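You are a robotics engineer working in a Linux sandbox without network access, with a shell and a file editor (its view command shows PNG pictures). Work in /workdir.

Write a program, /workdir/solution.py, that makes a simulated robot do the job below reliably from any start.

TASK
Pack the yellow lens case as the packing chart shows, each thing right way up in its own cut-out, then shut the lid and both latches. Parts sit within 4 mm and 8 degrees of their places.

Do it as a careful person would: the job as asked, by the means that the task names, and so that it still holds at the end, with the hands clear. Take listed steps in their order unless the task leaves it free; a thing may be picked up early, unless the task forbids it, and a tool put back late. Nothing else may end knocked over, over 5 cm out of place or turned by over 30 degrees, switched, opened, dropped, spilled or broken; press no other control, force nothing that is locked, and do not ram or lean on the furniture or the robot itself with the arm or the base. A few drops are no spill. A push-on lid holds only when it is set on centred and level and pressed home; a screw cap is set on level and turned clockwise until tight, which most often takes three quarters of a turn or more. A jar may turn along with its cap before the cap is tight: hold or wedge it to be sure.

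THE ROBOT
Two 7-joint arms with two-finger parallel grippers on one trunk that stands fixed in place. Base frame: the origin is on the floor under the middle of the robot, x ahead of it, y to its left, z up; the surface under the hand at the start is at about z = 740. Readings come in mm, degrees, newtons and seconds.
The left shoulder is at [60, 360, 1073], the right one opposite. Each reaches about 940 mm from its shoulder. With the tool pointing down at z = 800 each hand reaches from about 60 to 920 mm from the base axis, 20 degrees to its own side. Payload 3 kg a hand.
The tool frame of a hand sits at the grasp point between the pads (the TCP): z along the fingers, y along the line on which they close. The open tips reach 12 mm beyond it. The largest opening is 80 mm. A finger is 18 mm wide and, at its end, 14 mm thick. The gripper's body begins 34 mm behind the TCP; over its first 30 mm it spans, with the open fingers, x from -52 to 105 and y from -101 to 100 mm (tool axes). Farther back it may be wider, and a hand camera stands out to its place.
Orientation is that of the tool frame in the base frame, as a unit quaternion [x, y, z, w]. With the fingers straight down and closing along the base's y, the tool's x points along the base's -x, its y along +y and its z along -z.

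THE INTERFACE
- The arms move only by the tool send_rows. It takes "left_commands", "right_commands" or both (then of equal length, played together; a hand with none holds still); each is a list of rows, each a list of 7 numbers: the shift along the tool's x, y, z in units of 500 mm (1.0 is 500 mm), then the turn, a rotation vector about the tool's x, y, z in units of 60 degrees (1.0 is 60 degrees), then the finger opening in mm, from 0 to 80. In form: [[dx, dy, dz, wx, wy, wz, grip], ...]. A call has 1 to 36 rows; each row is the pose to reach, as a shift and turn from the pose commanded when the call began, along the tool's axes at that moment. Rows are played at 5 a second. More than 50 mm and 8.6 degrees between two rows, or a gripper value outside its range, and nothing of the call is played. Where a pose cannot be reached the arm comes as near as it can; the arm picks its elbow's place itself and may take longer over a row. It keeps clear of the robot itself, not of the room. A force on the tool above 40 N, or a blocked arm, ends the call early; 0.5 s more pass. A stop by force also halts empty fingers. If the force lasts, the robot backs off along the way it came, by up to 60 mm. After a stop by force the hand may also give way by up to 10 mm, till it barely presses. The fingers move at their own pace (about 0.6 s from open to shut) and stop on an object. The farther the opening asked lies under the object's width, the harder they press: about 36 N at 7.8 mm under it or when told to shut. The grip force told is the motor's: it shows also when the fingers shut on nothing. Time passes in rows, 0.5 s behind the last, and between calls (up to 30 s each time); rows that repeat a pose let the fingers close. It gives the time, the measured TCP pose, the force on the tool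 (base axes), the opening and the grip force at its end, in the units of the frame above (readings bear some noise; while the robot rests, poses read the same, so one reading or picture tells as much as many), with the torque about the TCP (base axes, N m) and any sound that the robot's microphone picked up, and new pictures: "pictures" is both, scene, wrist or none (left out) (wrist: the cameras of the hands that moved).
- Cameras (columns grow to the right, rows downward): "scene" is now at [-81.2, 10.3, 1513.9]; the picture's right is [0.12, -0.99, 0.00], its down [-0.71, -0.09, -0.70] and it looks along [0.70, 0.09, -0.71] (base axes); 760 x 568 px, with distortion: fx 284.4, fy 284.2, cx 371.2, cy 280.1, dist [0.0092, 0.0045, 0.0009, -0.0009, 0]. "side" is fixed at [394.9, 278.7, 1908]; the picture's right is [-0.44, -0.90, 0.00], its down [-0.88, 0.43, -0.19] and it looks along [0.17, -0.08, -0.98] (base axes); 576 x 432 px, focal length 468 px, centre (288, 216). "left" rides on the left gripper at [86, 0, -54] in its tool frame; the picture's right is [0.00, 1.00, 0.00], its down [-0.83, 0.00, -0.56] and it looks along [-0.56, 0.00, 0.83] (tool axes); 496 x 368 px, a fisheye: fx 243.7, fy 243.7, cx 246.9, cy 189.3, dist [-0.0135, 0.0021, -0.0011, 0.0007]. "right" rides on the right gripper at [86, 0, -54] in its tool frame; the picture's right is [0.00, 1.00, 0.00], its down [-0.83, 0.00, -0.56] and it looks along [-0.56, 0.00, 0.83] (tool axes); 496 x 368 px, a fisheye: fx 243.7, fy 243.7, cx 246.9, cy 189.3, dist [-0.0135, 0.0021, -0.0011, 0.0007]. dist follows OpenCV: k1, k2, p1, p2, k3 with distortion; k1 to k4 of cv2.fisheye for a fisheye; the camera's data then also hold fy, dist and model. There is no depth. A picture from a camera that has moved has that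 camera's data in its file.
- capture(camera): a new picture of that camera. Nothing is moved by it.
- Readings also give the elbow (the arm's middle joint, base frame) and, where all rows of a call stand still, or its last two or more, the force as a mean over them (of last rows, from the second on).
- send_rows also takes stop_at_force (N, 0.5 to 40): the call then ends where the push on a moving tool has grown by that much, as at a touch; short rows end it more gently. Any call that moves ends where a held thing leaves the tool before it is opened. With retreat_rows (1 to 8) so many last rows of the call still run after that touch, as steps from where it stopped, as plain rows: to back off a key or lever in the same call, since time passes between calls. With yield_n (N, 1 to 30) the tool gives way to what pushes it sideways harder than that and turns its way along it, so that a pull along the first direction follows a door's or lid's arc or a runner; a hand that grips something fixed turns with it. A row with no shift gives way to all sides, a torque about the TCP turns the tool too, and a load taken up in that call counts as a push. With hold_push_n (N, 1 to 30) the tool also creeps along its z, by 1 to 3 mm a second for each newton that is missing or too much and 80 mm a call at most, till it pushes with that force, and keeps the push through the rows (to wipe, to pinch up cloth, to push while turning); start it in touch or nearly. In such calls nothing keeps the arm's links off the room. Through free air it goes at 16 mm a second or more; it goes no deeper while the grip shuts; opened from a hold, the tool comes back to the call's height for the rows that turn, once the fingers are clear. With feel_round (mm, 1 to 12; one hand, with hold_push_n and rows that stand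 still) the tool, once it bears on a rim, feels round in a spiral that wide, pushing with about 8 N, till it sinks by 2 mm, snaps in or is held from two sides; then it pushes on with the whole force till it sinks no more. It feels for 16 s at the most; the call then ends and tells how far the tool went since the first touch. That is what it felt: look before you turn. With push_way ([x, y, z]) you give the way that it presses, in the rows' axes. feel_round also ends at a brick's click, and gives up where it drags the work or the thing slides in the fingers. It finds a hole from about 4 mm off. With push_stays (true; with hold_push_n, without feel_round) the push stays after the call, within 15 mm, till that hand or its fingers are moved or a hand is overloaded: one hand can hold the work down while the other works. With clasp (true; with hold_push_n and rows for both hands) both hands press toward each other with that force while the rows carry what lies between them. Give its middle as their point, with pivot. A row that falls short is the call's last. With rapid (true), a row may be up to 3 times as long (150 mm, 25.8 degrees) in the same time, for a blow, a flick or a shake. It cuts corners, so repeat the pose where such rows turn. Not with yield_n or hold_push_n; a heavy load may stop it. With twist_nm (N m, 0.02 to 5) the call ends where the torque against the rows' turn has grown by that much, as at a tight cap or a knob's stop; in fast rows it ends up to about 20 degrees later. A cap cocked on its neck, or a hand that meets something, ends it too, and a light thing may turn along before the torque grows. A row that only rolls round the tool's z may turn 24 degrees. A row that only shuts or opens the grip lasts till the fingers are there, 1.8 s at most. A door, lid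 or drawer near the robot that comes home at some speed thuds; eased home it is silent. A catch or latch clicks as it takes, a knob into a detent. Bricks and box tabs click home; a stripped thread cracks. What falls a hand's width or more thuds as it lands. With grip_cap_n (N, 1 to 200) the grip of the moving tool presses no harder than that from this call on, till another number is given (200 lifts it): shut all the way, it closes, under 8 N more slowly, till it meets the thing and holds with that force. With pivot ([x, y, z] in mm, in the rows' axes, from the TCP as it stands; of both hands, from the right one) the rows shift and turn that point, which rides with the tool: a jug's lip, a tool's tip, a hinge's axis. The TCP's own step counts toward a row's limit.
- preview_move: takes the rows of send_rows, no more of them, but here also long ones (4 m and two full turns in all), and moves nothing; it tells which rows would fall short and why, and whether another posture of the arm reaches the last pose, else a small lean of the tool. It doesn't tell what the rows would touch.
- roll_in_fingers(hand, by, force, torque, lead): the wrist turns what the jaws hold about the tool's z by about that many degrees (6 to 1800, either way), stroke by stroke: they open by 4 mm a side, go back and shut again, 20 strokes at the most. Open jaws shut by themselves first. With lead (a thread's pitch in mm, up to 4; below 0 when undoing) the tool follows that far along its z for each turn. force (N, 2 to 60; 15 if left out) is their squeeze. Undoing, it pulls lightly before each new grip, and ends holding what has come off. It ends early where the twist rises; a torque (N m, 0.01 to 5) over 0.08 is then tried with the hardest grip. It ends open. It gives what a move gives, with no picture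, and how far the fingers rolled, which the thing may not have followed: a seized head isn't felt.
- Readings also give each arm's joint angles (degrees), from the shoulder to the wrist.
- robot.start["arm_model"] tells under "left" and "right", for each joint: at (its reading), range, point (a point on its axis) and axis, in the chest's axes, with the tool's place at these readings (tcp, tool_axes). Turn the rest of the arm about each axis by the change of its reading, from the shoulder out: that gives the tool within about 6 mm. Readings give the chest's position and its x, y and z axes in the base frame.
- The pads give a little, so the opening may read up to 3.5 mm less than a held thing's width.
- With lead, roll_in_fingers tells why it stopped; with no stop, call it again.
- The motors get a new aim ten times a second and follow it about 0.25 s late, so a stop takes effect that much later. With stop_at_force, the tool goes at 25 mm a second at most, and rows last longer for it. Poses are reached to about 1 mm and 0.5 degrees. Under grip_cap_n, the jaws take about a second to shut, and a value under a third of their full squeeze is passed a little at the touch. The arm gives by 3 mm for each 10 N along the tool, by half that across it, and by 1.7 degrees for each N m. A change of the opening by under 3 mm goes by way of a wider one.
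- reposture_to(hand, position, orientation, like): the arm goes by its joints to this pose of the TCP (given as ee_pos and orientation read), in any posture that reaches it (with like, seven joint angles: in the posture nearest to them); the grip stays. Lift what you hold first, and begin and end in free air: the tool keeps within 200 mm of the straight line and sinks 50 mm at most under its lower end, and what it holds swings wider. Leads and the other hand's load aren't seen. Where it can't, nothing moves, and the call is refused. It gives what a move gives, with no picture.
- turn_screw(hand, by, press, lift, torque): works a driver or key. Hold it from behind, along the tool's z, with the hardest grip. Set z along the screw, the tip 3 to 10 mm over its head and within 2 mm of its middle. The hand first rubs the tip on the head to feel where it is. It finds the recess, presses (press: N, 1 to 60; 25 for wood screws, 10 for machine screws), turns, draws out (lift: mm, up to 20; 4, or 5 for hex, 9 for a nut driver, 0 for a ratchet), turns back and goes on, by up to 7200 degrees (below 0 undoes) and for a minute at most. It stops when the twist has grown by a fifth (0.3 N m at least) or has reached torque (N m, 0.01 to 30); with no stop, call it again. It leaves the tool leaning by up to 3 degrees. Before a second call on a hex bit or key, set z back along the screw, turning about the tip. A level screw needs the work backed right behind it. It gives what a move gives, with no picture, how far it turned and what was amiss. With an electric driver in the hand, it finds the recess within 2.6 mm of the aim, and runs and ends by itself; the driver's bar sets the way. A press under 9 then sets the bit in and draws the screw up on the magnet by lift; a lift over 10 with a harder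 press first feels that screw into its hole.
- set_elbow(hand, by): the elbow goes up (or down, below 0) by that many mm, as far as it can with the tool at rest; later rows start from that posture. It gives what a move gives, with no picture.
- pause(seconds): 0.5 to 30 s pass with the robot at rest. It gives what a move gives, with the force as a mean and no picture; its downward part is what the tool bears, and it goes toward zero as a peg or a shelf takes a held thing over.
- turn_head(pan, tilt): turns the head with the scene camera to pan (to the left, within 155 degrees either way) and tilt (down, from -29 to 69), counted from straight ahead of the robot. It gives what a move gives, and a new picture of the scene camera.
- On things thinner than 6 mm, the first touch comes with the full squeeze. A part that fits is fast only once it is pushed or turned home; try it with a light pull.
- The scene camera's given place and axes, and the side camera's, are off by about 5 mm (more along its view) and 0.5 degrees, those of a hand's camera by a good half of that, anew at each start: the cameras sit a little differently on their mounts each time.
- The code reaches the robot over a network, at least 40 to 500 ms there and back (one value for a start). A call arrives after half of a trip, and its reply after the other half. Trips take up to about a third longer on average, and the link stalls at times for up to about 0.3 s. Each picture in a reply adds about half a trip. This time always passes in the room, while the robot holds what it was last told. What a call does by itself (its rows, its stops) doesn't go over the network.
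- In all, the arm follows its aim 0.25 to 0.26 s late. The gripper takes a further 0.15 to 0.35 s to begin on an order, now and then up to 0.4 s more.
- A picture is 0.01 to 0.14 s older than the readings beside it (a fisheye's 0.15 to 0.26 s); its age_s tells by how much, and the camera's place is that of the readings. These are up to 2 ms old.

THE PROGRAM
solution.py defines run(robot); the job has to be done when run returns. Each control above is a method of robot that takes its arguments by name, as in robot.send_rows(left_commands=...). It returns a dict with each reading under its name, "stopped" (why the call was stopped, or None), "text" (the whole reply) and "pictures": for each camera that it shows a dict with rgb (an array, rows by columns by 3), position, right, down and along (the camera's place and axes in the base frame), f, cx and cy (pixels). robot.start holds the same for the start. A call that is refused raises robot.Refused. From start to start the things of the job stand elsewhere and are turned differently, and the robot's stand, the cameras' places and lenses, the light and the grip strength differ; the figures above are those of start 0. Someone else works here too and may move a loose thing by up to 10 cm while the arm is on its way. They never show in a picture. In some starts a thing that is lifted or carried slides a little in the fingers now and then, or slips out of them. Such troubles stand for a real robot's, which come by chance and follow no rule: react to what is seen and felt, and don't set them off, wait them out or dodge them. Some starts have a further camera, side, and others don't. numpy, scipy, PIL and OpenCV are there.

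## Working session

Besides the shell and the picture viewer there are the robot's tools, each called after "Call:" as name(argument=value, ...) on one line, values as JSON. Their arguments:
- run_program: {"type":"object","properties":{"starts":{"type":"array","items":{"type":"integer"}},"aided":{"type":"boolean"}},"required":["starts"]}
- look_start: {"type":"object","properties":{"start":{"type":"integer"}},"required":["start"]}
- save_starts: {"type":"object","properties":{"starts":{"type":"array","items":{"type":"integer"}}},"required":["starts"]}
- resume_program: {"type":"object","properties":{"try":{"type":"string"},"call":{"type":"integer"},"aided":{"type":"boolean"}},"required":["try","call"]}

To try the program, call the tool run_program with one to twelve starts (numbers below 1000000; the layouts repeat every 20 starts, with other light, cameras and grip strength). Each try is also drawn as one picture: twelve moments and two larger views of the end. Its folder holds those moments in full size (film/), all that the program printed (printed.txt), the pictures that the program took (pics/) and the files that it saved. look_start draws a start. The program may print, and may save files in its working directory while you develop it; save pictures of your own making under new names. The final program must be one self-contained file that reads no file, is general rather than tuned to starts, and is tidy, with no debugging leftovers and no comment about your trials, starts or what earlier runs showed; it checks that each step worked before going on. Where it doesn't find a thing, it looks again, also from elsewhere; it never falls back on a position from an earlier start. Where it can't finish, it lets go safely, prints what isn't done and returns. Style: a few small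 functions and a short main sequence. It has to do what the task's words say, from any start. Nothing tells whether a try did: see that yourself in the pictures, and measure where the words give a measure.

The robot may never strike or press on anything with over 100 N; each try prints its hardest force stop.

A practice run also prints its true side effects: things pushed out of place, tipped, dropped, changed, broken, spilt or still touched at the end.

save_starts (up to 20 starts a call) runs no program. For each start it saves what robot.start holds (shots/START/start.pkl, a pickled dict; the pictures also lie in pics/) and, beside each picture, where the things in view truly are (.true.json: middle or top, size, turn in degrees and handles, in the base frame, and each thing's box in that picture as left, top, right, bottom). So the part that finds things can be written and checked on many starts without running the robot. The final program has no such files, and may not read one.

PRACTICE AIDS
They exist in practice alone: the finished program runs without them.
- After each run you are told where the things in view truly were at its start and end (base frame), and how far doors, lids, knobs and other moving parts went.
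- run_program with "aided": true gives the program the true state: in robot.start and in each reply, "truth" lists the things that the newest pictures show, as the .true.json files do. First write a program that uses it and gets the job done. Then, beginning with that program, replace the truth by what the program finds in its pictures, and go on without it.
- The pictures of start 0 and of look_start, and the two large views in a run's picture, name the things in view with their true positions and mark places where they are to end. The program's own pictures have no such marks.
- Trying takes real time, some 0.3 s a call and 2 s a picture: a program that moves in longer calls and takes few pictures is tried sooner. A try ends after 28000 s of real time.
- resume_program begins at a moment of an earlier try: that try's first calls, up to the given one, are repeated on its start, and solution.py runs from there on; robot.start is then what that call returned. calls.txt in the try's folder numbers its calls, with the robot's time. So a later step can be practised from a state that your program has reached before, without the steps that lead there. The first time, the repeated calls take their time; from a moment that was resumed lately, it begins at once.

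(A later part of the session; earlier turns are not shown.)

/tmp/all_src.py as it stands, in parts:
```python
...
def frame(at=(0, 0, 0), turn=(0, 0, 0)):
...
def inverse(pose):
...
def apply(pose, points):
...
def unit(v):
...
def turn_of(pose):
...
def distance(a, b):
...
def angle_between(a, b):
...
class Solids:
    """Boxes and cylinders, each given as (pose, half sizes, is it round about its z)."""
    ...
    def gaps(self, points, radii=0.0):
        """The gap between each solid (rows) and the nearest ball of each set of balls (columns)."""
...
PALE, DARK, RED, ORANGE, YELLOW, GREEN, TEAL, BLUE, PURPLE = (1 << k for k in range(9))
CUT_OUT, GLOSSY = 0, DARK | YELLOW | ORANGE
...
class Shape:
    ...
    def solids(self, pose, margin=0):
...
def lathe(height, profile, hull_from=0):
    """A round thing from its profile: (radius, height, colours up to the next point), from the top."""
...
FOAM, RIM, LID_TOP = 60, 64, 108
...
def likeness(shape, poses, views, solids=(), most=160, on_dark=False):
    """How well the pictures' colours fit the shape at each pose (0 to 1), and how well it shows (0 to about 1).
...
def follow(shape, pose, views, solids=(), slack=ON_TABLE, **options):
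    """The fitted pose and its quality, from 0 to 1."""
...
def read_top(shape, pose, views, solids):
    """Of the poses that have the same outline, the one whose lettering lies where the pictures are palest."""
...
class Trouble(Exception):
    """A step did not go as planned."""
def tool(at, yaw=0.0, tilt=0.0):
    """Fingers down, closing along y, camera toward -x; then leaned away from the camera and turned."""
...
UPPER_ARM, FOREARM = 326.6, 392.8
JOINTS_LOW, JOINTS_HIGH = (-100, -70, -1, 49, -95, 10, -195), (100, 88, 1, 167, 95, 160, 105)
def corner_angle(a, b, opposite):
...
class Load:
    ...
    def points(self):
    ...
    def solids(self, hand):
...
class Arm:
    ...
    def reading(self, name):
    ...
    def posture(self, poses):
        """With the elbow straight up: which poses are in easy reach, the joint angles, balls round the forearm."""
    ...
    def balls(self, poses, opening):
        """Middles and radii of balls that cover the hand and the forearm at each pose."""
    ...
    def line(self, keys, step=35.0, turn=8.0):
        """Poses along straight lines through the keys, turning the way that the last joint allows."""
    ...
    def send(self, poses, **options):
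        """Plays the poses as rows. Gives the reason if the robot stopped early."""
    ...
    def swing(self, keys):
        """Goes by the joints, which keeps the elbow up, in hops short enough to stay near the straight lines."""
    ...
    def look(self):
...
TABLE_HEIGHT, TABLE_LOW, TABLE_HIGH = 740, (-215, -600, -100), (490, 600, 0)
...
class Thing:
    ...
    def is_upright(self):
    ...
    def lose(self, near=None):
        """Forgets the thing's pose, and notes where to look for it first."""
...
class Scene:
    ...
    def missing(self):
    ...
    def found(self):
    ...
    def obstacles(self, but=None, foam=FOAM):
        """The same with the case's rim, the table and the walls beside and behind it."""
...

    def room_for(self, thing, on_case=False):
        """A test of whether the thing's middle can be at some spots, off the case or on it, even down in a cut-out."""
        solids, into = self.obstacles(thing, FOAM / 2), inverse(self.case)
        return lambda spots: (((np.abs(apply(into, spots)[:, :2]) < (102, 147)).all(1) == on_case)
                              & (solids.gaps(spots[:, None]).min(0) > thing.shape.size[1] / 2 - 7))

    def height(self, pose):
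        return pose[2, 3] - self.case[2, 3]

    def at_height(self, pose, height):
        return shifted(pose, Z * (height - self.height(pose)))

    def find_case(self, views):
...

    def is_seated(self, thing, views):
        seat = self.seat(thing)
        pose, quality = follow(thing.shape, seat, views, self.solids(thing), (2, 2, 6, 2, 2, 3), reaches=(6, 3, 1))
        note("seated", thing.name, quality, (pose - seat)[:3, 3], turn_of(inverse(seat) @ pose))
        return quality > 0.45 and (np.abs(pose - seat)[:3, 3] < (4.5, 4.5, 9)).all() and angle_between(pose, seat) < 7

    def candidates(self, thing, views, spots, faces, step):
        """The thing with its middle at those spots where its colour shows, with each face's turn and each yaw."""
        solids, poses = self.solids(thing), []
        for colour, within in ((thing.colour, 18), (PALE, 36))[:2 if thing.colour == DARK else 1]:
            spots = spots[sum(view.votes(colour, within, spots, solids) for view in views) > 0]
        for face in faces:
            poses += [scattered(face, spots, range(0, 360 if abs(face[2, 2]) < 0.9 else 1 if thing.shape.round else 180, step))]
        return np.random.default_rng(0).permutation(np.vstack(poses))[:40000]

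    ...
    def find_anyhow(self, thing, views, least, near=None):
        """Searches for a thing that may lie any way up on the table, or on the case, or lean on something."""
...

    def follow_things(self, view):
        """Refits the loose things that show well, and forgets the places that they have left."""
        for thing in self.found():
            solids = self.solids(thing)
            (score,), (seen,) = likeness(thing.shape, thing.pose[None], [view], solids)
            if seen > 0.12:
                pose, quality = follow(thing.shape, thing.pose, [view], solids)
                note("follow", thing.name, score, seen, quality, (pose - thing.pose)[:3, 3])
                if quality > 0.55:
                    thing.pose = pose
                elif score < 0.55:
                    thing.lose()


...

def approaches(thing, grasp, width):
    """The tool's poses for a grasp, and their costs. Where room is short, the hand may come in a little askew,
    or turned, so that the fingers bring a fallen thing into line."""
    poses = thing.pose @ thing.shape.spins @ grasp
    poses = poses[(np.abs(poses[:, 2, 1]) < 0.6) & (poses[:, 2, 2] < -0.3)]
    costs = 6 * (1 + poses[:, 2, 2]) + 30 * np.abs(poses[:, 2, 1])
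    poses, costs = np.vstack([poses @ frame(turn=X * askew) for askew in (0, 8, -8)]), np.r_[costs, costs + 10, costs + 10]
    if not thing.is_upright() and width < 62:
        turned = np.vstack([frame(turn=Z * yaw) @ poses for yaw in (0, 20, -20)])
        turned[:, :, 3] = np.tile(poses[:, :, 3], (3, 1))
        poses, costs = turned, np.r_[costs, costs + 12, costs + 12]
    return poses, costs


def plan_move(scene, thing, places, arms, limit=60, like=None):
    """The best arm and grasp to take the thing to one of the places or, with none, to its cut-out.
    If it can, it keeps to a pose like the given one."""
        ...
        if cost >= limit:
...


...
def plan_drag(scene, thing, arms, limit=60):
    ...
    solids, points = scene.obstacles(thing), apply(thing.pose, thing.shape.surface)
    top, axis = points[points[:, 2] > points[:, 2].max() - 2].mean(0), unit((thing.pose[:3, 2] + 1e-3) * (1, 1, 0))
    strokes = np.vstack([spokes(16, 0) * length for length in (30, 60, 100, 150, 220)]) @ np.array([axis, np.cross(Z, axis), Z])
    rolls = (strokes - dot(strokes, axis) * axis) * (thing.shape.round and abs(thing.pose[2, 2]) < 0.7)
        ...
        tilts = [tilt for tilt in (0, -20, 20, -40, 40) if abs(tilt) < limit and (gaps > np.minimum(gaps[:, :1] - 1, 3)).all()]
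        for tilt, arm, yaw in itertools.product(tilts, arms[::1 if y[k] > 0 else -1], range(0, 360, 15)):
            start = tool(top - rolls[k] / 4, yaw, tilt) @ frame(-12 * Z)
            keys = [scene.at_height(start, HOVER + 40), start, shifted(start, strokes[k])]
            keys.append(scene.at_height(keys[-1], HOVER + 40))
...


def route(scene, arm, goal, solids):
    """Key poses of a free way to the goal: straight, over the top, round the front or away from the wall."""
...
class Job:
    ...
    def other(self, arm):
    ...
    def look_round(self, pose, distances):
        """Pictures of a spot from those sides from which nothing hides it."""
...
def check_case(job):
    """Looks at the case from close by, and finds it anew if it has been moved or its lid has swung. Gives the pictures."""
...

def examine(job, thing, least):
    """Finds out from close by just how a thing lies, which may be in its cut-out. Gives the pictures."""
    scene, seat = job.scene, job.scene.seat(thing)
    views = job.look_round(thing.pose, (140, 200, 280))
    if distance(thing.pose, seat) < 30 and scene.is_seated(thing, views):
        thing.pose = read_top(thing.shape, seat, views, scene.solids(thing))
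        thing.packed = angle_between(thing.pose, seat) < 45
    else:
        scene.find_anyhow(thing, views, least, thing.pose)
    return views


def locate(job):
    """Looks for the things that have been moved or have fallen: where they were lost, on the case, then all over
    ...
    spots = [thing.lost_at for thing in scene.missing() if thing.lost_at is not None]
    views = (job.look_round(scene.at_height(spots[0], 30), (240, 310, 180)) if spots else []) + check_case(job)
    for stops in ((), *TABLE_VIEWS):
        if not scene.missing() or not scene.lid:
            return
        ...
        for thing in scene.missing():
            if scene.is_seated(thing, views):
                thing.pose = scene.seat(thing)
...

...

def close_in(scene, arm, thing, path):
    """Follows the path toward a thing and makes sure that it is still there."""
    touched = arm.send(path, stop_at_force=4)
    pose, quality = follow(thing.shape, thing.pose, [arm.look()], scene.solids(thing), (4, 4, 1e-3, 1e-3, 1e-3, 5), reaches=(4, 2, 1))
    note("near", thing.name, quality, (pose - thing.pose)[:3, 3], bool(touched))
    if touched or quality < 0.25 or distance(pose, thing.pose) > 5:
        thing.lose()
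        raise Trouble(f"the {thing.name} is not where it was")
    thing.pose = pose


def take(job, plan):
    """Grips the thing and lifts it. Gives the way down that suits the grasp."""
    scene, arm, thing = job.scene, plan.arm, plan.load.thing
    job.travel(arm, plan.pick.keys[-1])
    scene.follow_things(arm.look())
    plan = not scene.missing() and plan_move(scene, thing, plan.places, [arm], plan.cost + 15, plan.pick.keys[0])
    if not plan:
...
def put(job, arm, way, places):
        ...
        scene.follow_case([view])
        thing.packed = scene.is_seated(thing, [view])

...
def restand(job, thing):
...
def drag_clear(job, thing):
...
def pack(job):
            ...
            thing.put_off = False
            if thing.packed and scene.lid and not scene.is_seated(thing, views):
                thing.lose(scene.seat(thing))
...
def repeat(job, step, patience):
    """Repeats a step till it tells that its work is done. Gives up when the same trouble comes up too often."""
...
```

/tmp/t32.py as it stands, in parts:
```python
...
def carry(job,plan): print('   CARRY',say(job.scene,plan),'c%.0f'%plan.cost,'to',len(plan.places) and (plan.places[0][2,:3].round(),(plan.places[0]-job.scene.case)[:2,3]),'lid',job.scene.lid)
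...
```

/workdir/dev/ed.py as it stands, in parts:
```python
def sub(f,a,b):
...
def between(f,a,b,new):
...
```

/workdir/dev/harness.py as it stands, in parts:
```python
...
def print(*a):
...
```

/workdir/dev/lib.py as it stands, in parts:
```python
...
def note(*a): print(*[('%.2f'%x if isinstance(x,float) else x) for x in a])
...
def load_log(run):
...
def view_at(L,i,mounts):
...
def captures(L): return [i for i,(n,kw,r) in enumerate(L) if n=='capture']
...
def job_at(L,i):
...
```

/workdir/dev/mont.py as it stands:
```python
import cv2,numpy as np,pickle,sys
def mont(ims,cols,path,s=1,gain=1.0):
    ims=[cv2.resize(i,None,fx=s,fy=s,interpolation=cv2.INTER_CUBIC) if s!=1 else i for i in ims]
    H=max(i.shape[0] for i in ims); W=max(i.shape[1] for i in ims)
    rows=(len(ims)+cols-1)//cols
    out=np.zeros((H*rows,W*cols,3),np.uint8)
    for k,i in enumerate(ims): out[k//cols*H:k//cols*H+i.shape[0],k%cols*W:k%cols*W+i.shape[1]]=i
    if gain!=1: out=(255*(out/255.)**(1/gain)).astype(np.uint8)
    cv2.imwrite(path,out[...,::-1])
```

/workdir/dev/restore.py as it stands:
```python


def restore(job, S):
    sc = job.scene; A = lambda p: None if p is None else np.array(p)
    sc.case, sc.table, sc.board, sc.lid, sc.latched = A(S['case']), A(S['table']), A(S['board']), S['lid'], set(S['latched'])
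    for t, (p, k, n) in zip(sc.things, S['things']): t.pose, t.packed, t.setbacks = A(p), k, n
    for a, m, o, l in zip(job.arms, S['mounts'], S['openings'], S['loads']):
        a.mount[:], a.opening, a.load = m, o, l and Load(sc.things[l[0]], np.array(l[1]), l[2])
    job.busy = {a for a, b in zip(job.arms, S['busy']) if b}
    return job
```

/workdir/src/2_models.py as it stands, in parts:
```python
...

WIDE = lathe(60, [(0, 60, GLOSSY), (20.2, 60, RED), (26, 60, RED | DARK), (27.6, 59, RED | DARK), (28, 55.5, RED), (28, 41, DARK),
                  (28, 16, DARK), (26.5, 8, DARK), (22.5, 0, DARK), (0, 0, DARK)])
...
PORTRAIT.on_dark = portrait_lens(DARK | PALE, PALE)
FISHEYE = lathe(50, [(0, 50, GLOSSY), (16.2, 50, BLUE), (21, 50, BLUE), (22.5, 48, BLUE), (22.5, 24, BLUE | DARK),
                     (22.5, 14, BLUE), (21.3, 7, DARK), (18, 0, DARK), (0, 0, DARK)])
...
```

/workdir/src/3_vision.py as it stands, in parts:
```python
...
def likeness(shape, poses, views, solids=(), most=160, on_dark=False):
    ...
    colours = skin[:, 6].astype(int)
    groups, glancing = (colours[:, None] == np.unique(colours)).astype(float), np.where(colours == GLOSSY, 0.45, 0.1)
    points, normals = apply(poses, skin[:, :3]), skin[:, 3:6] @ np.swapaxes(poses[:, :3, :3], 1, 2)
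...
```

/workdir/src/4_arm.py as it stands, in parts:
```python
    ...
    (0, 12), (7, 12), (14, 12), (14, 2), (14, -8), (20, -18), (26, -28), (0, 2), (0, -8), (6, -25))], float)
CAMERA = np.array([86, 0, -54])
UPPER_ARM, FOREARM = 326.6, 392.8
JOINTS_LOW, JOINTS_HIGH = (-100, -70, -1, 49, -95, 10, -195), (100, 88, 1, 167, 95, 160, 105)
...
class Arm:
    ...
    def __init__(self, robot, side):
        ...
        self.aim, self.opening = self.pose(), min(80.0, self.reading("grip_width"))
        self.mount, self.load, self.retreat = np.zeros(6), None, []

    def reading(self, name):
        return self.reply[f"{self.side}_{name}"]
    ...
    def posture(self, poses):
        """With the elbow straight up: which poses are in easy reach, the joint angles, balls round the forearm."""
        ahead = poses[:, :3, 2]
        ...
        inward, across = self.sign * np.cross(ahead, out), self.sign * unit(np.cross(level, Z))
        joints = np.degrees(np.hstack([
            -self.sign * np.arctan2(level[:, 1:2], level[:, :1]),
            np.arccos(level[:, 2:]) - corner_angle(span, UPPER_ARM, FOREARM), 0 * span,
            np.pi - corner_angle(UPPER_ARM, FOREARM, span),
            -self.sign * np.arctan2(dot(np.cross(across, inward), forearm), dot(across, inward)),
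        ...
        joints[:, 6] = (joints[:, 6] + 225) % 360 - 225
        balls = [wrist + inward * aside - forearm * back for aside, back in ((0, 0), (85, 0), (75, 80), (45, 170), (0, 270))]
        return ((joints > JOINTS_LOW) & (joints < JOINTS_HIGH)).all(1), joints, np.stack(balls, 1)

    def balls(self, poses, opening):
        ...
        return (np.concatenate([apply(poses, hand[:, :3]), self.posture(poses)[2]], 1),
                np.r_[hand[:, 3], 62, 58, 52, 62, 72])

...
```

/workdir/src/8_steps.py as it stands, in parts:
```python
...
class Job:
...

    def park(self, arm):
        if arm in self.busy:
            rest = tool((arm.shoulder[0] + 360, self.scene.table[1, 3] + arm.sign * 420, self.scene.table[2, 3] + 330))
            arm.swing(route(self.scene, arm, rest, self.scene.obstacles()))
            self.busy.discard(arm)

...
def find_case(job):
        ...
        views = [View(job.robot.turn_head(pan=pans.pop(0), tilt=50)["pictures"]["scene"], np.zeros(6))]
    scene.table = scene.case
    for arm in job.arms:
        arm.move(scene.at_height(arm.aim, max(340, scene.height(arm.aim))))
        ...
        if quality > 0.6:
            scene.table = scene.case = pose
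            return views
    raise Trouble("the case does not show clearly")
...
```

View /tmp/a.png

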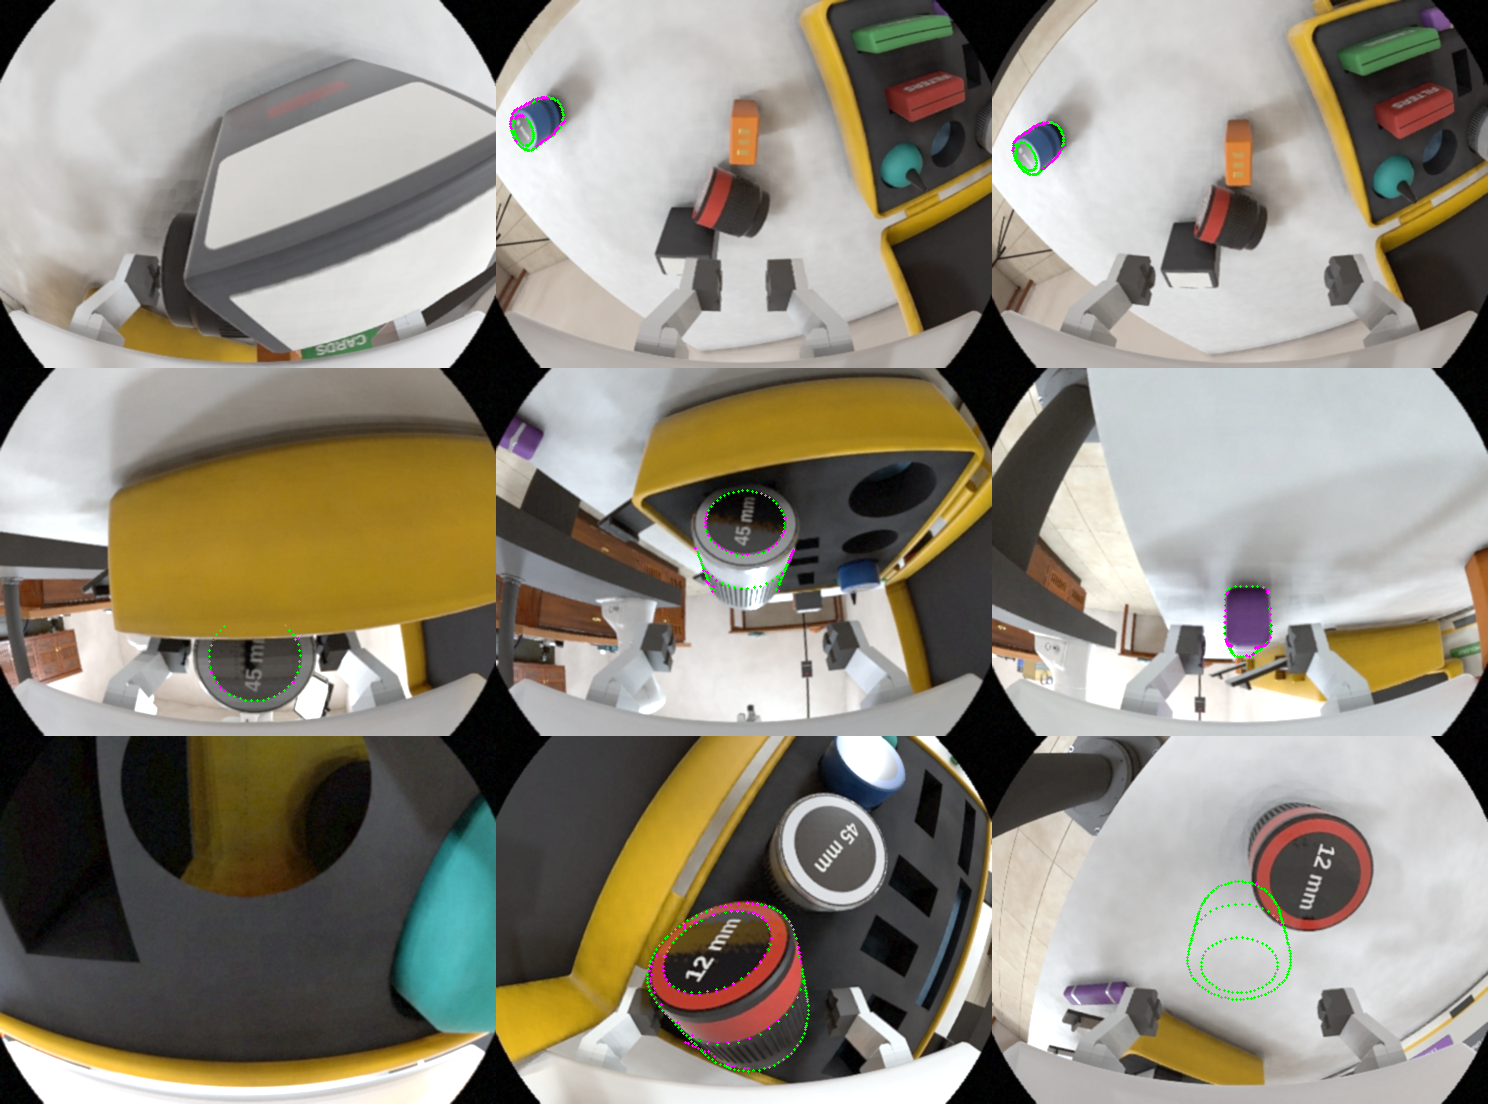

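```bash
cd /workdir; cat dev/calls.py | head -30; python3 dev/calls.py 018_start72 422 436; python3 dev/calls.py 018_start82 548 557 q; cat /tmp/t32.py /tmp/t33.py
```

```text
"""calls.py RUN a b [q]: poses in the case's frame"""
import pickle,sys,numpy as np
from scipy.spatial.transform import Rotation as R
np.set_printoptions(precision=0,suppress=True,linewidth=200)
L=pickle.load(open('/workdir/runs/'+sys.argv[1]+'/log.pkl','rb')); a=int(sys.argv[2]); b=int(sys.argv[3])
for i,(n,kw,r) in enumerate(L):
    if a<=i<=b:
        h=kw.get('hand') or ('left' if 'left_commands' in kw else 'right')
        if n!='capture':
            c=np.array(r['state']['table'])[:3,3] if r.get('state') and r['state']['table'] else 0
            m=R.from_quat(r[h+'_orientation']).as_matrix()
            print(i,n[:4],h[0],{k:v for k,v in kw.items() if k in('stop_at_force','hold_push_n')} or '',r[h+'_ee_pos']-c,'y%.0f t%.0f'%(np.degrees(np.arctan2(-m[0,1],m[1,1])),np.degrees(np.arctan2(m[2,0],-m[2,2]))),'F',np.array(r[h+'_ft_force']),'w%.0f'%r[h+'_grip_width'],*(['q',np.array(r[h+'_joint angles'])] if len(sys.argv)>4 else []),(r['stopped'] or '')[:40])
        else: print(i,n)
422 send l  [-171.  329.   22.] y100 t45 F [0. 1. 0.] w58 
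423 send l  [-180.  371.  135.] y100 t45 F [ 0. -0. -1.] w58 
424 repo l  [-180.  371.  243.] y100 t45 F [-1.  0. -1.] w58 
425 repo l  [-179.  372.  340.] y100 t45 F [-1. -0. -1.] w58 
426 repo l  [-169.  358.  339.] y74 t35 F [-0.  0. -1.] w58 
427 repo l  [-157.  342.  340.] y43 t23 F [-1. -1. -0.] w58 
428 repo l  [-144.  322.  340.] y6 t9 F [-0.  0. -1.] w58 
429 repo l  [-126.  298.  340.] y-39 t-9 F [ 0. -0. -1.] w58 
430 repo l  [-112.  278.  340.] y-78 t-23 F [-0.  0. -1.] w58 
431 repo l  [-100.  262.  340.] y-109 t-35 F [ 0.  1. -1.] w58 
432 repo l  [-90. 249. 340.] y-135 t-45 F [-0. -0. -0.] w58 
433 repo l  [-90. 249. 243.] y-135 t-45 F [-0.  1. -0.] w58 
434 repo l  [-90. 249. 164.] y-135 t-45 F [-1. -1. -0.] w58 
435 send l {'stop_at_force': 5.0} [-90. 250. 102.] y-135 t-45 F [ 1. -0.  0.] w58 stopped in row 18 (left hand): the force
436 send l  [-90. 249. 166.] y-135 t-45 F [ 0.  0. -1.] w58 
548 repo l  [-190.  268.  158.] y-0 t30 F [-1.  0.  0.] w80 q [ 22.  -8.   0. 155.  13.  62.  14.] 
549 capture
550 repo l  [-214.  236.  159.] y-35 t30 F [-1. -0. -0.] w80 q [ 35.  -7.   1. 153.   1.  64.   0.] 
551 repo l  [-237.  203.  158.] y-70 t30 F [-0.  1.  1.] w80 q [ 49.  -7.   1. 154. -12.  62. -13.] 
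552 capture
553 repo l  [-237.  203.  254.] y-70 t30 F [-1.  0. -1.] w80 q [ 49. -20.   2. 150. -10.  78. -16.] 
554 repo l  [-236.  202.  341.] y-70 t30 F [0. 0. 0.] w80 q [ 48. -26.   2. 141.  -9.  92. -18.] 
555 repo l  [-229.  229.  339.] y-86 t16 F [-0. -0.  0.] w80 q [ 44. -39.   0. 152.  -8.  81. -40.] stopped (left hand): the arm was blocked
556 repo l  [-234.  227.  323.] y-101 t12 F [ 0.  1. -1.] w80 q [ 44. -39.   0. 154.  -6.  78. -56.] stopped (left hand): the arm was blocked
557 repo l  [-234.  227.  321.] y-103 t11 F [-0. -1.  1.] w80 q [ 40. -39.   3. 154.  -4.  78. -60.] stopped (left hand): the arm was blocked
exec(open('/workdir/dev/lib.py').read())
def carry(job,plan): print('   CARRY',say(job.scene,plan),'c%.0f'%plan.cost,'to',len(plan.places) and (plan.places[0][2,:3].round(),(plan.places[0]-job.scene.case)[:2,3]),'lid',job.scene.lid)
def drag(job,th,plan): print('   DRAG',plan[0].side,(plan[1][2]-plan[1][1])[:3,3],'lid',job.scene.lid)
def pinch(*a):0
def lead(*a):0
def let_go(*a):0
def check_case(*a):0
def back_off(*a):0
Job.park=lambda *a:0
def test(run,i,k,L=None):
    L=L or load_log(run); job=job_at(L,i); sc=job.scene; th=sc.things[k]
    if th.pose is None: print('none'); return
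    print(run,i,th.name,(th.pose-sc.case)[:3,3],th.pose[:3,2]); th.setbacks=0
    t=time.time(); p=plan_move(sc,th,[],job.arms,40)
    if p: carry(job,p)
    elif not restand(job,th): print('   %.0fs no restand'%(time.time()-t)); drag_clear(job,th)
    print('   %.0fs'%(time.time()-t))
if __name__=='__main__':
  for a in sys.argv[1:]:
    r,i,k=a.split(','); test('017_start'+r,int(i),int(k))
exec(open('/workdir/dev/lib.py').read())
def test(run,a,b,k,near=False):
    L=load_log(run); job=job_at(L,b); sc=job.scene; th=sc.things[k]; m={x.side:x.mount for x in job.arms}
    vs=[view_at(L,i,m) for i in captures(L) if a<i<=b]; t=time.time(); th.pose=None
    sc.find_anyhow(th,vs,.35)
    T=[t for j in range(b,b-8,-1) for t in L[j][2].get('truth') or [] if th.name in t['name']]
    print('   truth',T and (np.array(T[0]['centre'])-sc.case[:3,3],T[0].get('tilt')),len(vs),'%.0fs'%(time.time()-t)); return sc,th,vs
if __name__=='__main__':
  for a in sys.argv[1:]:
    r,a,b,k=a.split(','); test('017_start'+r,int(a),int(b),int(k))
```

```bash
cd /workdir; cat > /tmp/t41.py <<'EOF'
exec(open('/workdir/dev/lib.py').read())
import re,ast
ok=[]
for d in sorted(glob.glob('/workdir/runs/01[678]_*')):
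    run=d.split('/')[-1]; notes=open(d+'/notes.txt').read().split('\n')
    L=load_log(run); job=job_at(L,60)
    A={a.side:a for a in job.arms}
    def feat(side,pose,r):
        a=A[side]; o=job.other(a); o.reply=r
        b=a.balls(pose[None],80); g=Solids(o.solids(o.pose())).gaps(*b).min()
        e,j,bl=a.posture(pose[None]); fl=pose[:3,3]-207*pose[:3,2]
        return [g,j[0,0],j[0,1],pose[0,3],a.sign*pose[1,3],fl[0],a.sign*fl[1],fl[2],np.linalg.norm(bl[0]-o.shoulder,axis=1).min(),np.linalg.norm(b[0][0]-o.shoulder,axis=1).min()]
    for l in notes:
        m=re.match(r'#(\d+) \d+s REFUSED reposture_to (\{.*\})',l)
        if m:
            kw=ast.literal_eval(m.group(2)); i=int(m.group(1))
            while 'left_ee_pos' not in L[i][2]: i-=1
            pose=frame(kw['position'],Rotation.from_quat(kw['orientation']).as_rotvec(degrees=True))
            print(run,i,kw['hand'],np.round(feat(kw['hand'],pose,L[i][2])))
    for i,(n,kw,r) in enumerate(L):
        if n=='reposture_to' and not r['stopped']:
            pose=frame(kw['position'],Rotation.from_quat(kw['orientation']).as_rotvec(degrees=True))
            ok.append([int(run[-2:]),i]+feat(kw['hand'],pose,r))
ok=np.array(ok); np.set_printoptions(precision=0)
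print('gap'); print(ok[np.argsort(ok[:,2])[:8]]); print('q1'); print(ok[np.argsort(-ok[:,3])[:12]]); print('sh'); print(ok[np.argsort(ok[:,-1])[:8]])
EOF
python3 /tmp/t41.py | awk '!s[substr($0,1,12) substr($0,index($0,"["))]++'
```

```text
017_start61 200 left [ 458.   15.   57.  765.  159.  819.  159. 1280.  767.  767.]
017_start63 683 left [ -30.   49.   47.  616. -185.  555. -221. 1165.  420.  420.]
018_start72 455 left [ -39.   54.   34.  340. -161.  469. -199. 1127.  378.  288.]
018_start72 456 left [ -70.   60.   51.  331. -191.  434. -295. 1116.  314.  237.]
018_start72 474 left [ -39.   54.   34.  340. -160.  469. -199. 1127.  378.  288.]
018_start72 512 left [ -39.   54.   34.  340. -161.  470. -200. 1127.  378.  288.]
018_start72 513 left [ -70.   60.   52.  332. -192.  435. -295. 1116.  315.  237.]
018_start72 533 left [ -35.   56.   37.  322. -182.  453. -210. 1078.  344.  288.]
018_start74 217 right [  64.   71.   35.  308. -242.  268. -287. 1083.  185.  155.]
018_start74 218 right [  71.   76.   47.  312. -246.  240. -350. 1053.  123.  123.]
018_start74 219 right [ 117.   81.   53.  315. -249.  186. -369. 1002.  116.  115.]
018_start74 220 right [ 152.   84.   54.  318. -252.  145. -352.  950.  116.  116.]
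018_start74 223 right [  42.   65.   35.  344. -183.  347. -265. 1090.  230.  225.]
018_start77 524 left [ -31.   53.   42.  457.   31.  509. -166. 1114.  377.  377.]
018_start77 525 left [ -56.   60.   45.  451.   -9.  452. -216. 1080.  306.  306.]
018_start77 526 left [  32.   44.   34.  450.   55.  553.  -99. 1141.  468.  455.]
gap
[[  62.  644.  -17.   57.   39.  445. -223.  445. -223. 1089.  312.  312.]
 [  55.  313.  -15.   58.   32.  503.  -42.  412. -197. 1073.  335.  335.]
 [  61.  492.  -12.   53.   38.  563.  -42.  473. -197. 1074.  377.  377.]
 [  77.  591.  -10.   52.   31.  451.   -7.  452. -153. 1051.  362.  362.]
 [  62.  602.   -7.   59.   34.  404. -214.  404. -214. 1089.  288.  288.]
 [  55.  312.    3.   54.   38.  503.   -9.  482. -187. 1073.  362.  362.]
 [  81. 1090.    3.   50.   57.  498.  -59.  553. -209. 1023.  399.  399.]
 [  75.  476.    3.   49.   54.  574.  -64.  574. -211. 1116.  420.  420.]]
q1
[[  82.  590.  250.   73.  -32.  232.  157.  166.   25. 1225.  480.  411.]
 [  82.  589.  274.   72.  -24.  232.  157.  166.   25. 1139.  466.  381.]
 [  82.  587.  322.   69.   -9.  232.  157.  166.   25. 1043.  463.  369.]
 [  74.  210.  137.   69.   27.  304. -237.  234. -211. 1073.  271.  159.]
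 [  57.  340.  117.   67.   12.  304. -179.  268. -178. 1174.  282.  205.]
 [  78.  488.  123.   67.   39.  452. -229.  303. -288. 1060.  256.  221.]
 [  52.  370.  194.   67.   29.  304. -183.  268. -183. 1025.  286.  225.]
 [  77.  637.  196.   66.   29.  303. -180.  267. -180. 1025.  289.  225.]
 [  57.  341.  196.   66.   29.  304. -179.  268. -178. 1025.  291.  227.]
 [  78.  487.  162.   66.   36.  452. -239.  273. -242. 1017.  304.  214.]
 [  78.  489.   59.   66.   43.  452. -218.  356. -312. 1103.  234.  234.]
 [  54.  295.  194.   64.   24.  304. -133.  268. -133. 1025.  333.  249.]]
sh
[[  74.  210.  137.   69.   27.  304. -237.  234. -211. 1073.  271.  159.]
 [  78.  489.   59.   66.   43.  452. -218.  356. -312. 1103.  234.  234.]]
```

```bash
cd /workdir; sed -i "s/test('017_start'+r,/test(r.replace(':','_start'),/" /tmp/t32.py /tmp/t33.py; python3 /tmp/t32.py 018:81,1270,4
```

```text
018_start81 1270 lens brush [-140.72   99.3     8.  ] [-0.85  0.53 -0.  ]
   66s no restand
   80s
```

```bash
cd /workdir; rm -rf /tmp/src_018; cp -r src /tmp/src_018; cat dev/ed.py; cat dev/restore.py; cat > /tmp/e1.py <<'EOF'
exec(open('/workdir/dev/ed.py').read())
# glare on lens tops
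sub(M,"WIDE = lathe(60, [(0, 60, GLOSSY),","WIDE = lathe(60, [(0, 60, GLOSSY | PALE),")
sub(M,"FISHEYE = lathe(50, [(0, 50, GLOSSY),","FISHEYE = lathe(50, [(0, 50, GLOSSY | PALE),")
sub(V,"np.where(colours == GLOSSY, 0.45, 0.1)","np.where(colours & GLOSSY == GLOSSY, 0.45, 0.1)")
# arms: fence, elbow
sub(A,"""        self.mount, self.load, self.retreat = np.zeros(6), None, []
""","""        self.mount, self.load, self.retreat = np.zeros(6), None, []
        self.rest, self.fence = None, self.shoulder[None, :2] * (1, -1)
""")
sub(A,'''"""With the elbow straight up: which poses are in easy reach, the joint angles, balls round the forearm."""''',
 '''"""With the elbow straight up: which poses are in easy reach and clear of the fence (the other arm
        at rest), the joint angles, and balls round the forearm."""''')
sub(A,"""        balls = [wrist + inward * aside - forearm * back for aside, back in ((0, 0), (85, 0), (75, 80), (45, 170), (0, 270))]
        return ((joints > JOINTS_LOW) & (joints < JOINTS_HIGH)).all(1), joints, np.stack(balls, 1)
""","""        clear = np.linalg.norm(flange[:, None, :2] - self.fence, axis=-1).min(1) > 200
        balls = [wrist + inward * aside - forearm * back for aside, back, _ in FOREARM_BALLS]
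        return clear & ((joints > JOINTS_LOW) & (joints < JOINTS_HIGH)).all(1), joints, np.stack(balls, 1)
""")
sub(A,"np.r_[hand[:, 3], 62, 58, 52, 62, 72])","np.r_[hand[:, 3], FOREARM_BALLS[:, 2]])")
sub(A,"""CAMERA = np.array([86, 0, -54])
""","""FOREARM_BALLS = np.array([(0, 0, 62), (85, 0, 58), (75, 80, 52), (45, 170, 62), (0, 270, 72), (0, 390, 110)])
CAMERA = np.array([86, 0, -54])
""")
sub(T,"""    def park(self, arm):
        if arm in self.busy:
            rest = tool((arm.shoulder[0] + 360, self.scene.table[1, 3] + arm.sign * 420, self.scene.table[2, 3] + 330))
            arm.swing(route(self.scene, arm, rest, self.scene.obstacles()))
""","""    def set_table(self, pose):
        \"\"\"The table lies round the case's first place, and each arm rests beside it.\"\"\"
        self.scene.table = self.scene.case = pose
        for arm in self.arms:
            arm.rest = tool((arm.shoulder[0] + 360, pose[1, 3] + arm.sign * 420, pose[2, 3] + 330))
            self.other(arm).fence = np.linspace(arm.shoulder, arm.rest[:3, 3], 6)[:, :2]

    def park(self, arm):
        if arm in self.busy:
            arm.swing(route(self.scene, arm, arm.rest, self.scene.obstacles()))
""")
sub(T,"    scene.table = scene.case\n    for arm in job.arms:","    job.set_table(scene.case)\n    for arm in job.arms:")
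sub(T,"            scene.table = scene.case = pose\n","            job.set_table(pose)\n")
EOF
python3 /tmp/e1.py; python3 - <<'EOF'
import re
s=open('/workdir/dev/restore.py').read()
print('set_table' in s)
EOF
```

```text
def sub(f,a,b):
    f='/workdir/src/'+f; s=open(f).read(); assert s.count(a)==1,(f,s.count(a),a); open(f,'w').write(s.replace(a,b))
def between(f,a,b,new):
    f='/workdir/src/'+f; s=open(f).read(); i=s.index(a); j=s.index(b,i) if b else len(s); open(f,'w').write(s[:i]+new+s[j:])
G,M,V,A,S,P,T='1_geometry.py','2_models.py','3_vision.py','4_arm.py','5_scene.py','7_plan.py','8_steps.py'


def restore(job, S):
    sc = job.scene; A = lambda p: None if p is None else np.array(p)
    sc.case, sc.table, sc.board, sc.lid, sc.latched = A(S['case']), A(S['table']), A(S['board']), S['lid'], set(S['latched'])
    for t, (p, k, n) in zip(sc.things, S['things']): t.pose, t.packed, t.setbacks = A(p), k, n
    for a, m, o, l in zip(job.arms, S['mounts'], S['openings'], S['loads']):
        a.mount[:], a.opening, a.load = m, o, l and Load(sc.things[l[0]], np.array(l[1]), l[2])
    job.busy = {a for a, b in zip(job.arms, S['busy']) if b}
    return job
False
```

```bash
cd /workdir; sed -i 's/    for t, (p, k, n) in zip(sc.things, S/    job.set_table(sc.table); sc.case = A(S["case"])\n&/' dev/restore.py; cat > /tmp/e2.py <<'EOF'
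exec(open('/workdir/dev/ed.py').read())
between(S,"    def room_for(self","    def height(self",'''    def room_for(self, thing, on_case=False):
        """A test of whether the thing's middle can be at some spots: off the case or on it, even down in a cut-out."""
        solids, into = self.obstacles(thing, FOAM / 2), inverse(self.case)
        return lambda spots: (((np.abs(apply(into, spots)[:, :2]) < (102, 147)).all(1) == on_case)
                              & (solids.gaps(spots[:, None]).min(0) > thing.shape.size[1] / 2 - 10)
                              & (apply(inverse(self.table), spots)[:, 0] > TABLE_LOW[0] - 5))

    def looks(self, thing):
        """The thing's shape as it shows against what it lies on."""
        return self.height(thing.pose) > 50 and thing.shape.on_dark or thing.shape

''')
between(S,"    def follow_things(self",None,'''    def follow_things(self, views):
        """Refits the loose things that show well, and forgets the places that they have left.
        A thing that has been looked for before is not given up so readily."""
        for thing in self.found():
            shape, solids = self.looks(thing), self.solids(thing)
            (score,), (seen,) = likeness(shape, thing.pose[None], views, solids)
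            if seen > 0.12:
                pose, quality = follow(shape, thing.pose, views, solids)
                note("follow", thing.name, score, seen, quality, (pose - thing.pose)[:3, 3])
                if quality > 0.55:
                    thing.pose = pose
                elif score < 0.55 / (1 + thing.setbacks):
                    thing.lose()
                    thing.setbacks += 1


''')
sub(T,"    scene.follow_things(arm.look())\n","    scene.follow_things([arm.look()])\n")
between(T,"def close_in(","def take(",'''def close_in(scene, arm, thing, path):
    """Follows the path toward a thing and makes sure, as far as it shows, that it is still there."""
    touched = arm.send(path, stop_at_force=4)
    shape, views, solids = scene.looks(thing), [arm.look()], scene.solids(thing, foam=RIM if scene.height(thing.pose) > RIM else FOAM)
    pose, quality = follow(shape, thing.pose, views, solids, (4, 4, 1e-3, 1e-3, 1e-3, 5), reaches=(4, 2, 1))
    note("near", thing.name, quality, (pose - thing.pose)[:3, 3], bool(touched), likeness(shape, thing.pose[None], views, solids)[1][0])
    if not touched and quality > 0.25 and distance(pose, thing.pose) < 5:
        thing.pose = pose
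    elif touched or thing.setbacks < 2 and likeness(shape, thing.pose[None], views, solids)[1][0] > 0.05:
        thing.lose()
        raise Trouble(f"the {thing.name} is not where it was")


''')
sub(T,"""    views = (job.look_round(scene.at_height(spots[0], 30), (240, 310, 180)) if spots else []) + check_case(job)
""","""    views = (job.look_round(scene.at_height(spots[0], 30), (240, 310, 180)) if spots else []) + check_case(job)
    scene.follow_things(views)
""")
EOF
python3 /tmp/e2.py; cat > /tmp/t42.py <<'EOF'
exec(open('/workdir/dev/lib.py').read())
L=load_log('018_start82'); job=job_at(L,60); E=[]
for i,(n,kw,r) in enumerate(L):
    if n=='reposture_to' and i>45:
        a=job.arms[kw['hand']=='right']; a.reply=r; b=a.posture(a.pose()[None])[2][0,-1]
        E.append(b-np.array(a.reading('elbow')))
        if i in(553,554,555): print(i,b,job.scene.obstacles().gaps(*a.balls(a.pose()[None],80)).min())
E=np.array(E); print(np.percentile(np.linalg.norm(E,axis=1),[10,50,90,100]),E.mean(0))
EOF
python3 /tmp/t42.py
```

```text
553 [  71.51  346.16 1465.43] 97.3265424464978
554 [  38.79  385.93 1470.31] 57.599337600548665
555 [ -17.27  436.45 1448.91] 7.164551242246205
[81.05 82.79 84.59 90.09] [41.51 -4.93 65.39]
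```

```bash
cd /workdir; cat > /tmp/e3.py <<'EOF'
exec(open('/workdir/dev/ed.py').read())
sub(A,"""        joints = np.degrees(np.hstack([
            -self.sign * np.arctan2(level[:, 1:2], level[:, :1]),
            np.arccos(level[:, 2:]) - corner_angle(span, UPPER_ARM, FOREARM), 0 * span,
""","""        lean = np.arccos(level[:, 2:]) - corner_angle(span, UPPER_ARM, FOREARM)
        joints = np.degrees(np.hstack([
            -self.sign * np.arctan2(level[:, 1:2], level[:, :1]), lean, 0 * span,
""")
sub(A,"""        balls = [wrist + inward * aside - forearm * back for aside, back, _ in FOREARM_BALLS]
""","""        balls = [wrist + inward * aside - forearm * back for aside, back in ((0, 0), (85, 0), (75, 80), (45, 170), (0, 270))]
        balls.append(self.shoulder + UPPER_ARM * (unit(level * (1, 1, 0)) * np.sin(lean) + Z * np.cos(lean)))
""")
sub(A,"np.r_[hand[:, 3], FOREARM_BALLS[:, 2]])","np.r_[hand[:, 3], 62, 58, 52, 62, 72, 105])")
sub(A,"""FOREARM_BALLS = np.array([(0, 0, 62), (85, 0, 58), (75, 80, 52), (45, 170, 62), (0, 270, 72), (0, 390, 110)])
""","")
sub(A,"the joint angles, and balls round the forearm.","the joint angles, and balls round the forearm and the elbow.")
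EOF
python3 /tmp/e3.py; python3 /tmp/t42.py
```

```text
553 [  40.74  383.08 1398.32] 65.44675899582728
554 [  19.73  409.26 1393.45] 39.299875366929996
555 [ -35.84  454.82 1370.6 ] -6.176438430149858
[ 1.27  2.75  4.47 28.05] [-0.05  0.27  0.19]
```

```bash
cd /workdir; cat > /tmp/e4.py <<'EOF'
exec(open('/workdir/dev/ed.py').read())
between(P,"def approaches(","def plan_move(",'''def approaches(thing, grasp, width):
    """The tool's poses for a grasp, and their costs. Where room is short, the hand may come in askew
    or turned, so that the fingers bring the thing into line."""
    poses = thing.pose @ thing.shape.spins @ grasp
    askews = (0, 8, -8, 40, -40)[:5 if not thing.shape.round and 0.45 < abs(poses[0, 2, 1]) < 0.85 else 3]
    poses, costs = np.vstack([poses @ frame(turn=X * askew) for askew in askews]), np.repeat(np.abs(askews)**0.5 * 2.5, len(poses))
    kept = (np.abs(poses[:, 2, 1]) < 0.6) & (poses[:, 2, 2] < -0.3)
    poses, costs = poses[kept], (costs + 6 * (1 + poses[:, 2, 2]) + 30 * np.abs(poses[:, 2, 1]))[kept]
    if not thing.is_upright() and width < 62:
        turned = np.vstack([frame(turn=Z * yaw) @ poses for yaw in (0, 20, -20)])
        turned[:, :, 3] = np.tile(poses[:, :, 3], (3, 1))
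        poses, costs = turned, np.r_[costs, costs + 12, costs + 12]
    return poses, costs


''')
sub(P,"""    top, axis = points[points[:, 2] > points[:, 2].max() - 2].mean(0), unit((thing.pose[:3, 2] + 1e-3) * (1, 1, 0))
""","""    top, axis = points[points[:, 2] > points[:, 2].max() - 2], unit((thing.pose[:3, 2] + 1e-3) * (1, 1, 0))
""")
sub(P,"""        for tilt, arm, yaw in itertools.product(tilts, arms[::1 if y[k] > 0 else -1], range(0, 360, 15)):
            start = tool(top - rolls[k] / 4, yaw, tilt) @ frame(-12 * Z)
""","""        spots = top.mean(0) - rolls[k] / 4, 0.25 * top.mean(0) + 0.75 * top[(top @ strokes[k]).argmax()]
        for spot, tilt, arm, yaw in itertools.product(spots, tilts, arms[::1 if y[k] > 0 else -1], range(0, 360, 15)):
            start = tool(spot, yaw, tilt) @ frame(-12 * Z)
""")
between(S,"    def is_seated(self","    def candidates(",'''    def seating(self, thing, views):
        """How well the thing shows to be in its cut-out, or 0 if it is not."""
        seat = self.seat(thing)
        pose, quality = follow(thing.shape, seat, views, self.solids(thing), (2, 2, 6, 2, 2, 3), reaches=(6, 3, 1))
        note("seated", thing.name, quality, (pose - seat)[:3, 3], turn_of(inverse(seat) @ pose))
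        return quality * (quality > 0.45 and (np.abs(pose - seat)[:3, 3] < (4.5, 4.5, 9)).all() and angle_between(pose, seat) < 7)

''')
between(T,"def examine(","def locate(",'''def examine(job, thing, least):
    """Finds out from close by just how a thing lies, which may be in its cut-out. Gives the pictures."""
    scene, seat = job.scene, job.scene.seat(thing)
    views = job.look_round(thing.pose, (140, 200, 280))
    seating = distance(thing.pose, seat) < 30 and scene.seating(thing, views)
    scene.find_anyhow(thing, views, max(least, seating + 0.1), thing.pose)
    if seating and (thing.pose is None or thing.pose[2, 2] > 0.98):
        thing.pose = read_top(thing.shape, seat, views, scene.solids(thing))
        thing.packed = angle_between(thing.pose, seat) < 45
    return views


''')
sub(T,"            if scene.is_seated(thing, views):","            if scene.seating(thing, views):")
sub(T,"thing.packed = scene.is_seated(thing, [view])","thing.packed = scene.seating(thing, [view]) > 0")
sub(T,"not scene.is_seated(thing, views):","not scene.seating(thing, views):")
EOF
python3 /tmp/e4.py; python3 /tmp/t32.py 018:81,1270,4 & cat > /tmp/t43.py <<'EOF'
exec(open('/workdir/dev/lib.py').read())
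exec(open('/tmp/t32.py').read().split("if __name__")[0].split('\n',1)[1])
L=load_log('018_start75'); job=job_at(L,213); sc=job.scene; th=sc.things[4]; m={x.side:x.mount for x in job.arms}
vs=[view_at(L,i,m) for i in captures(L) if 199<i<=213]
job.look_round=lambda *a:vs
th.pose=sc.seat(th); th.packed=False
examine(job,th,.56); print(th.packed,th.pose, [t for t in vs[0].truth if 'brush' in t['name']])
t=time.time(); p=plan_move(sc,th,[],job.arms,40)
if p: carry(job,p)
elif not restand(job,th): print('   %.0fs no restand'%(time.time()-t)); drag_clear(job,th)
EOF
python3 /tmp/t43.py; wait
```

```text
seated lens brush 0.53 [2.05 0.17 4.75] [ 0.24 -0.04  0.16]
anyhow lens brush 0.86 [-67.89   5.55  64.09] [-0.77 -0.   -0.64] [0.0, 0.0, 0.0, 0.0, 0.86]
top [0.57, 0.65, 0.72, 0.8]
False [[ -0.    -0.64   0.77 545.01]
 [  1.    -0.     0.   -46.2 ]
 [ -0.     0.77   0.64 804.08]
 [  0.     0.     0.     1.  ]] [{'name': 'lens brush', 'centre': [545.0, -46.0, 804.0], 'size': [96.0, 16.0, 22.0], 'yaw': -90.0, 'tilt': 51, 'foot_top_z': [791.0, 818.0]}]
   CARRY left w22 pick[y-89 t0 o44 n2 c22] place[y0 t90 o28 n2 c3 z67] c34 to (array([-1.,  0.,  0.]), array([-140.04,  319.64])) lid 100
018_start81 1270 lens brush [-140.72   99.3     8.  ] [-0.85  0.53 -0.  ]
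   68s no restand
   DRAG left [10.26 59.12  0.  ] lid 100
   78s
```

```bash
cd /workdir; cat > /tmp/t44.py <<'EOF'
exec(open('/workdir/dev/lib.py').read())
def loc(run,a,b,k):
    L=load_log(run); job=job_at(L,b-1); sc=job.scene; m={x.side:x.mount for x in job.arms}
    vs=[view_at(L,i,m) for i in captures(L) if a<i<=b]
    sc.things[k].pose=None
    sc.follow_things(vs)
    for th in sc.missing():
        sc.find_anyhow(th,vs,.35)
        T=[t for j in range(b,b-18,-1) for t in L[j][2].get('truth') or [] if th.name in t['name']]
        print('   truth',T and (np.array(T[0]['centre'])-sc.case[:3,3],T[0].get('tilt')),len(vs))
    return sc,vs
if __name__=='__main__':
  for a in sys.argv[1:]:
    r,a,b,k=a.split(','); loc(r.replace(':','_start'),int(a),int(b),int(k))
EOF
python3 /tmp/t44.py 018:72,96,118,0 018:72,184,210,1 > /tmp/o1 & python3 /tmp/t44.py 018:81,253,269,3 018:73,152,179,2 > /tmp/o2; wait; cat /tmp/o1 /tmp/o2 | cut -c1-150
```

```text
follow fisheye lens 0.75 0.19 0.64 [ 1.72  3.35 -0.  ]
follow wide lens 0.72 0.68 0.78 [-2.11 10.97  0.  ]
follow card holder 0.92 0.89 0.91 [-0.19  1.22 -0.  ]
follow filter wallet 0.88 0.17 0.85 [ 1.98  3.08 -0.  ]
follow battery 0.92 0.50 0.83 [ 0.78  0.05 -0.  ]
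follow flash unit 0.78 0.54 0.62 [ 1.29  0.52 -0.  ]
anyhow air blower 0.86 [  91.37 -305.35   21.  ] [ 0.99 -0.15 -0.  ] [0.23, 0.86, 0.23]
   truth (array([  90.8 , -305.39,   21.24]), 90) 7
follow portrait lens 0.81 0.54 0.66 [ 0.22  0.04 -0.  ]
follow wide lens 0.81 0.34 0.60 [-3.76 10.47 -0.  ]
follow lens brush 0.80 0.67 0.79 [-0.8   0.92  0.  ]
follow card holder 0.86 0.58 0.83 [-0.84  0.71 -0.  ]
follow filter wallet 0.22 0.65 0.27 [-12.88  28.16  -0.  ]
follow battery 0.97 0.37 0.94 [ 0.96  1.32 -0.  ]
follow battery 0.71 0.12 0.58 [-0.65 -1.47 -0.  ]
follow flash unit 0.87 0.66 0.68 [-0.45 -0.82 -0.  ]
anyhow air blower 0.73 [  89.14 -297.77   21.  ] [0.99 0.1  0.  ] [0.0, 0.73, 0.13]
   truth (array([  90.8 , -305.39,   21.24]), 90) 7
anyhow fisheye lens 0.90 [-106.18  266.67   22.5 ] [-0.33  0.95 -0.  ] [0.18, 0.9, 0.09]
   truth (array([-106.2 ,  266.61,   23.24]), 90) 7
anyhow filter wallet 0.89 [-157.5   308.29    9.  ] [-0.81 -0.59 -0.  ] [0.47, 0.5, 0.36, 0.89]
top [0.35, 0.26, 0.38, 0.46]
   truth (array([-158.2 ,  307.61,    9.24]), 90) 7
follow lens brush 0.77 0.36 0.57 [ 0.77  0.99 -0.  ]
follow filter wallet 0.98 0.15 0.95 [ 1.33 -0.34  0.  ]
follow battery 0.92 0.32 0.89 [ 0.87 -0.67  0.  ]
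follow battery 0.93 0.19 0.90 [-0.51 -0.08 -0.  ]
anyhow wide lens 0.53 [48.53 88.58 79.12] [ 0.37 -0.72  0.59] [0.0, 0.0, 0.06, 0.53, -0.05]
   truth (array([48.88, 87.88, 78.03]), 53) 4
follow lens brush 0.89 0.25 0.85 [ 0.12 -1.41 -0.  ]
follow card holder 0.95 0.38 0.91 [ 1.21 -0.29  0.  ]
follow filter wallet 0.98 0.46 0.96 [-1.04 -0.33 -0.  ]
follow battery 0.98 0.40 0.96 [-1.11  0.01 -0.  ]
follow battery 0.89 0.13 0.90 [1.34 1.21 0.  ]
follow flash unit 0.92 0.39 0.81 [ 1.66  0.07 -0.  ]
anyhow portrait lens 0.56 [-38.46 130.14  83.15] [0.06 0.98 0.21] [0.46, 0.0, 0.0, 0.56, 0.5]
   truth (array([-47.43,  83.03,  81.92]), 97) 7
```

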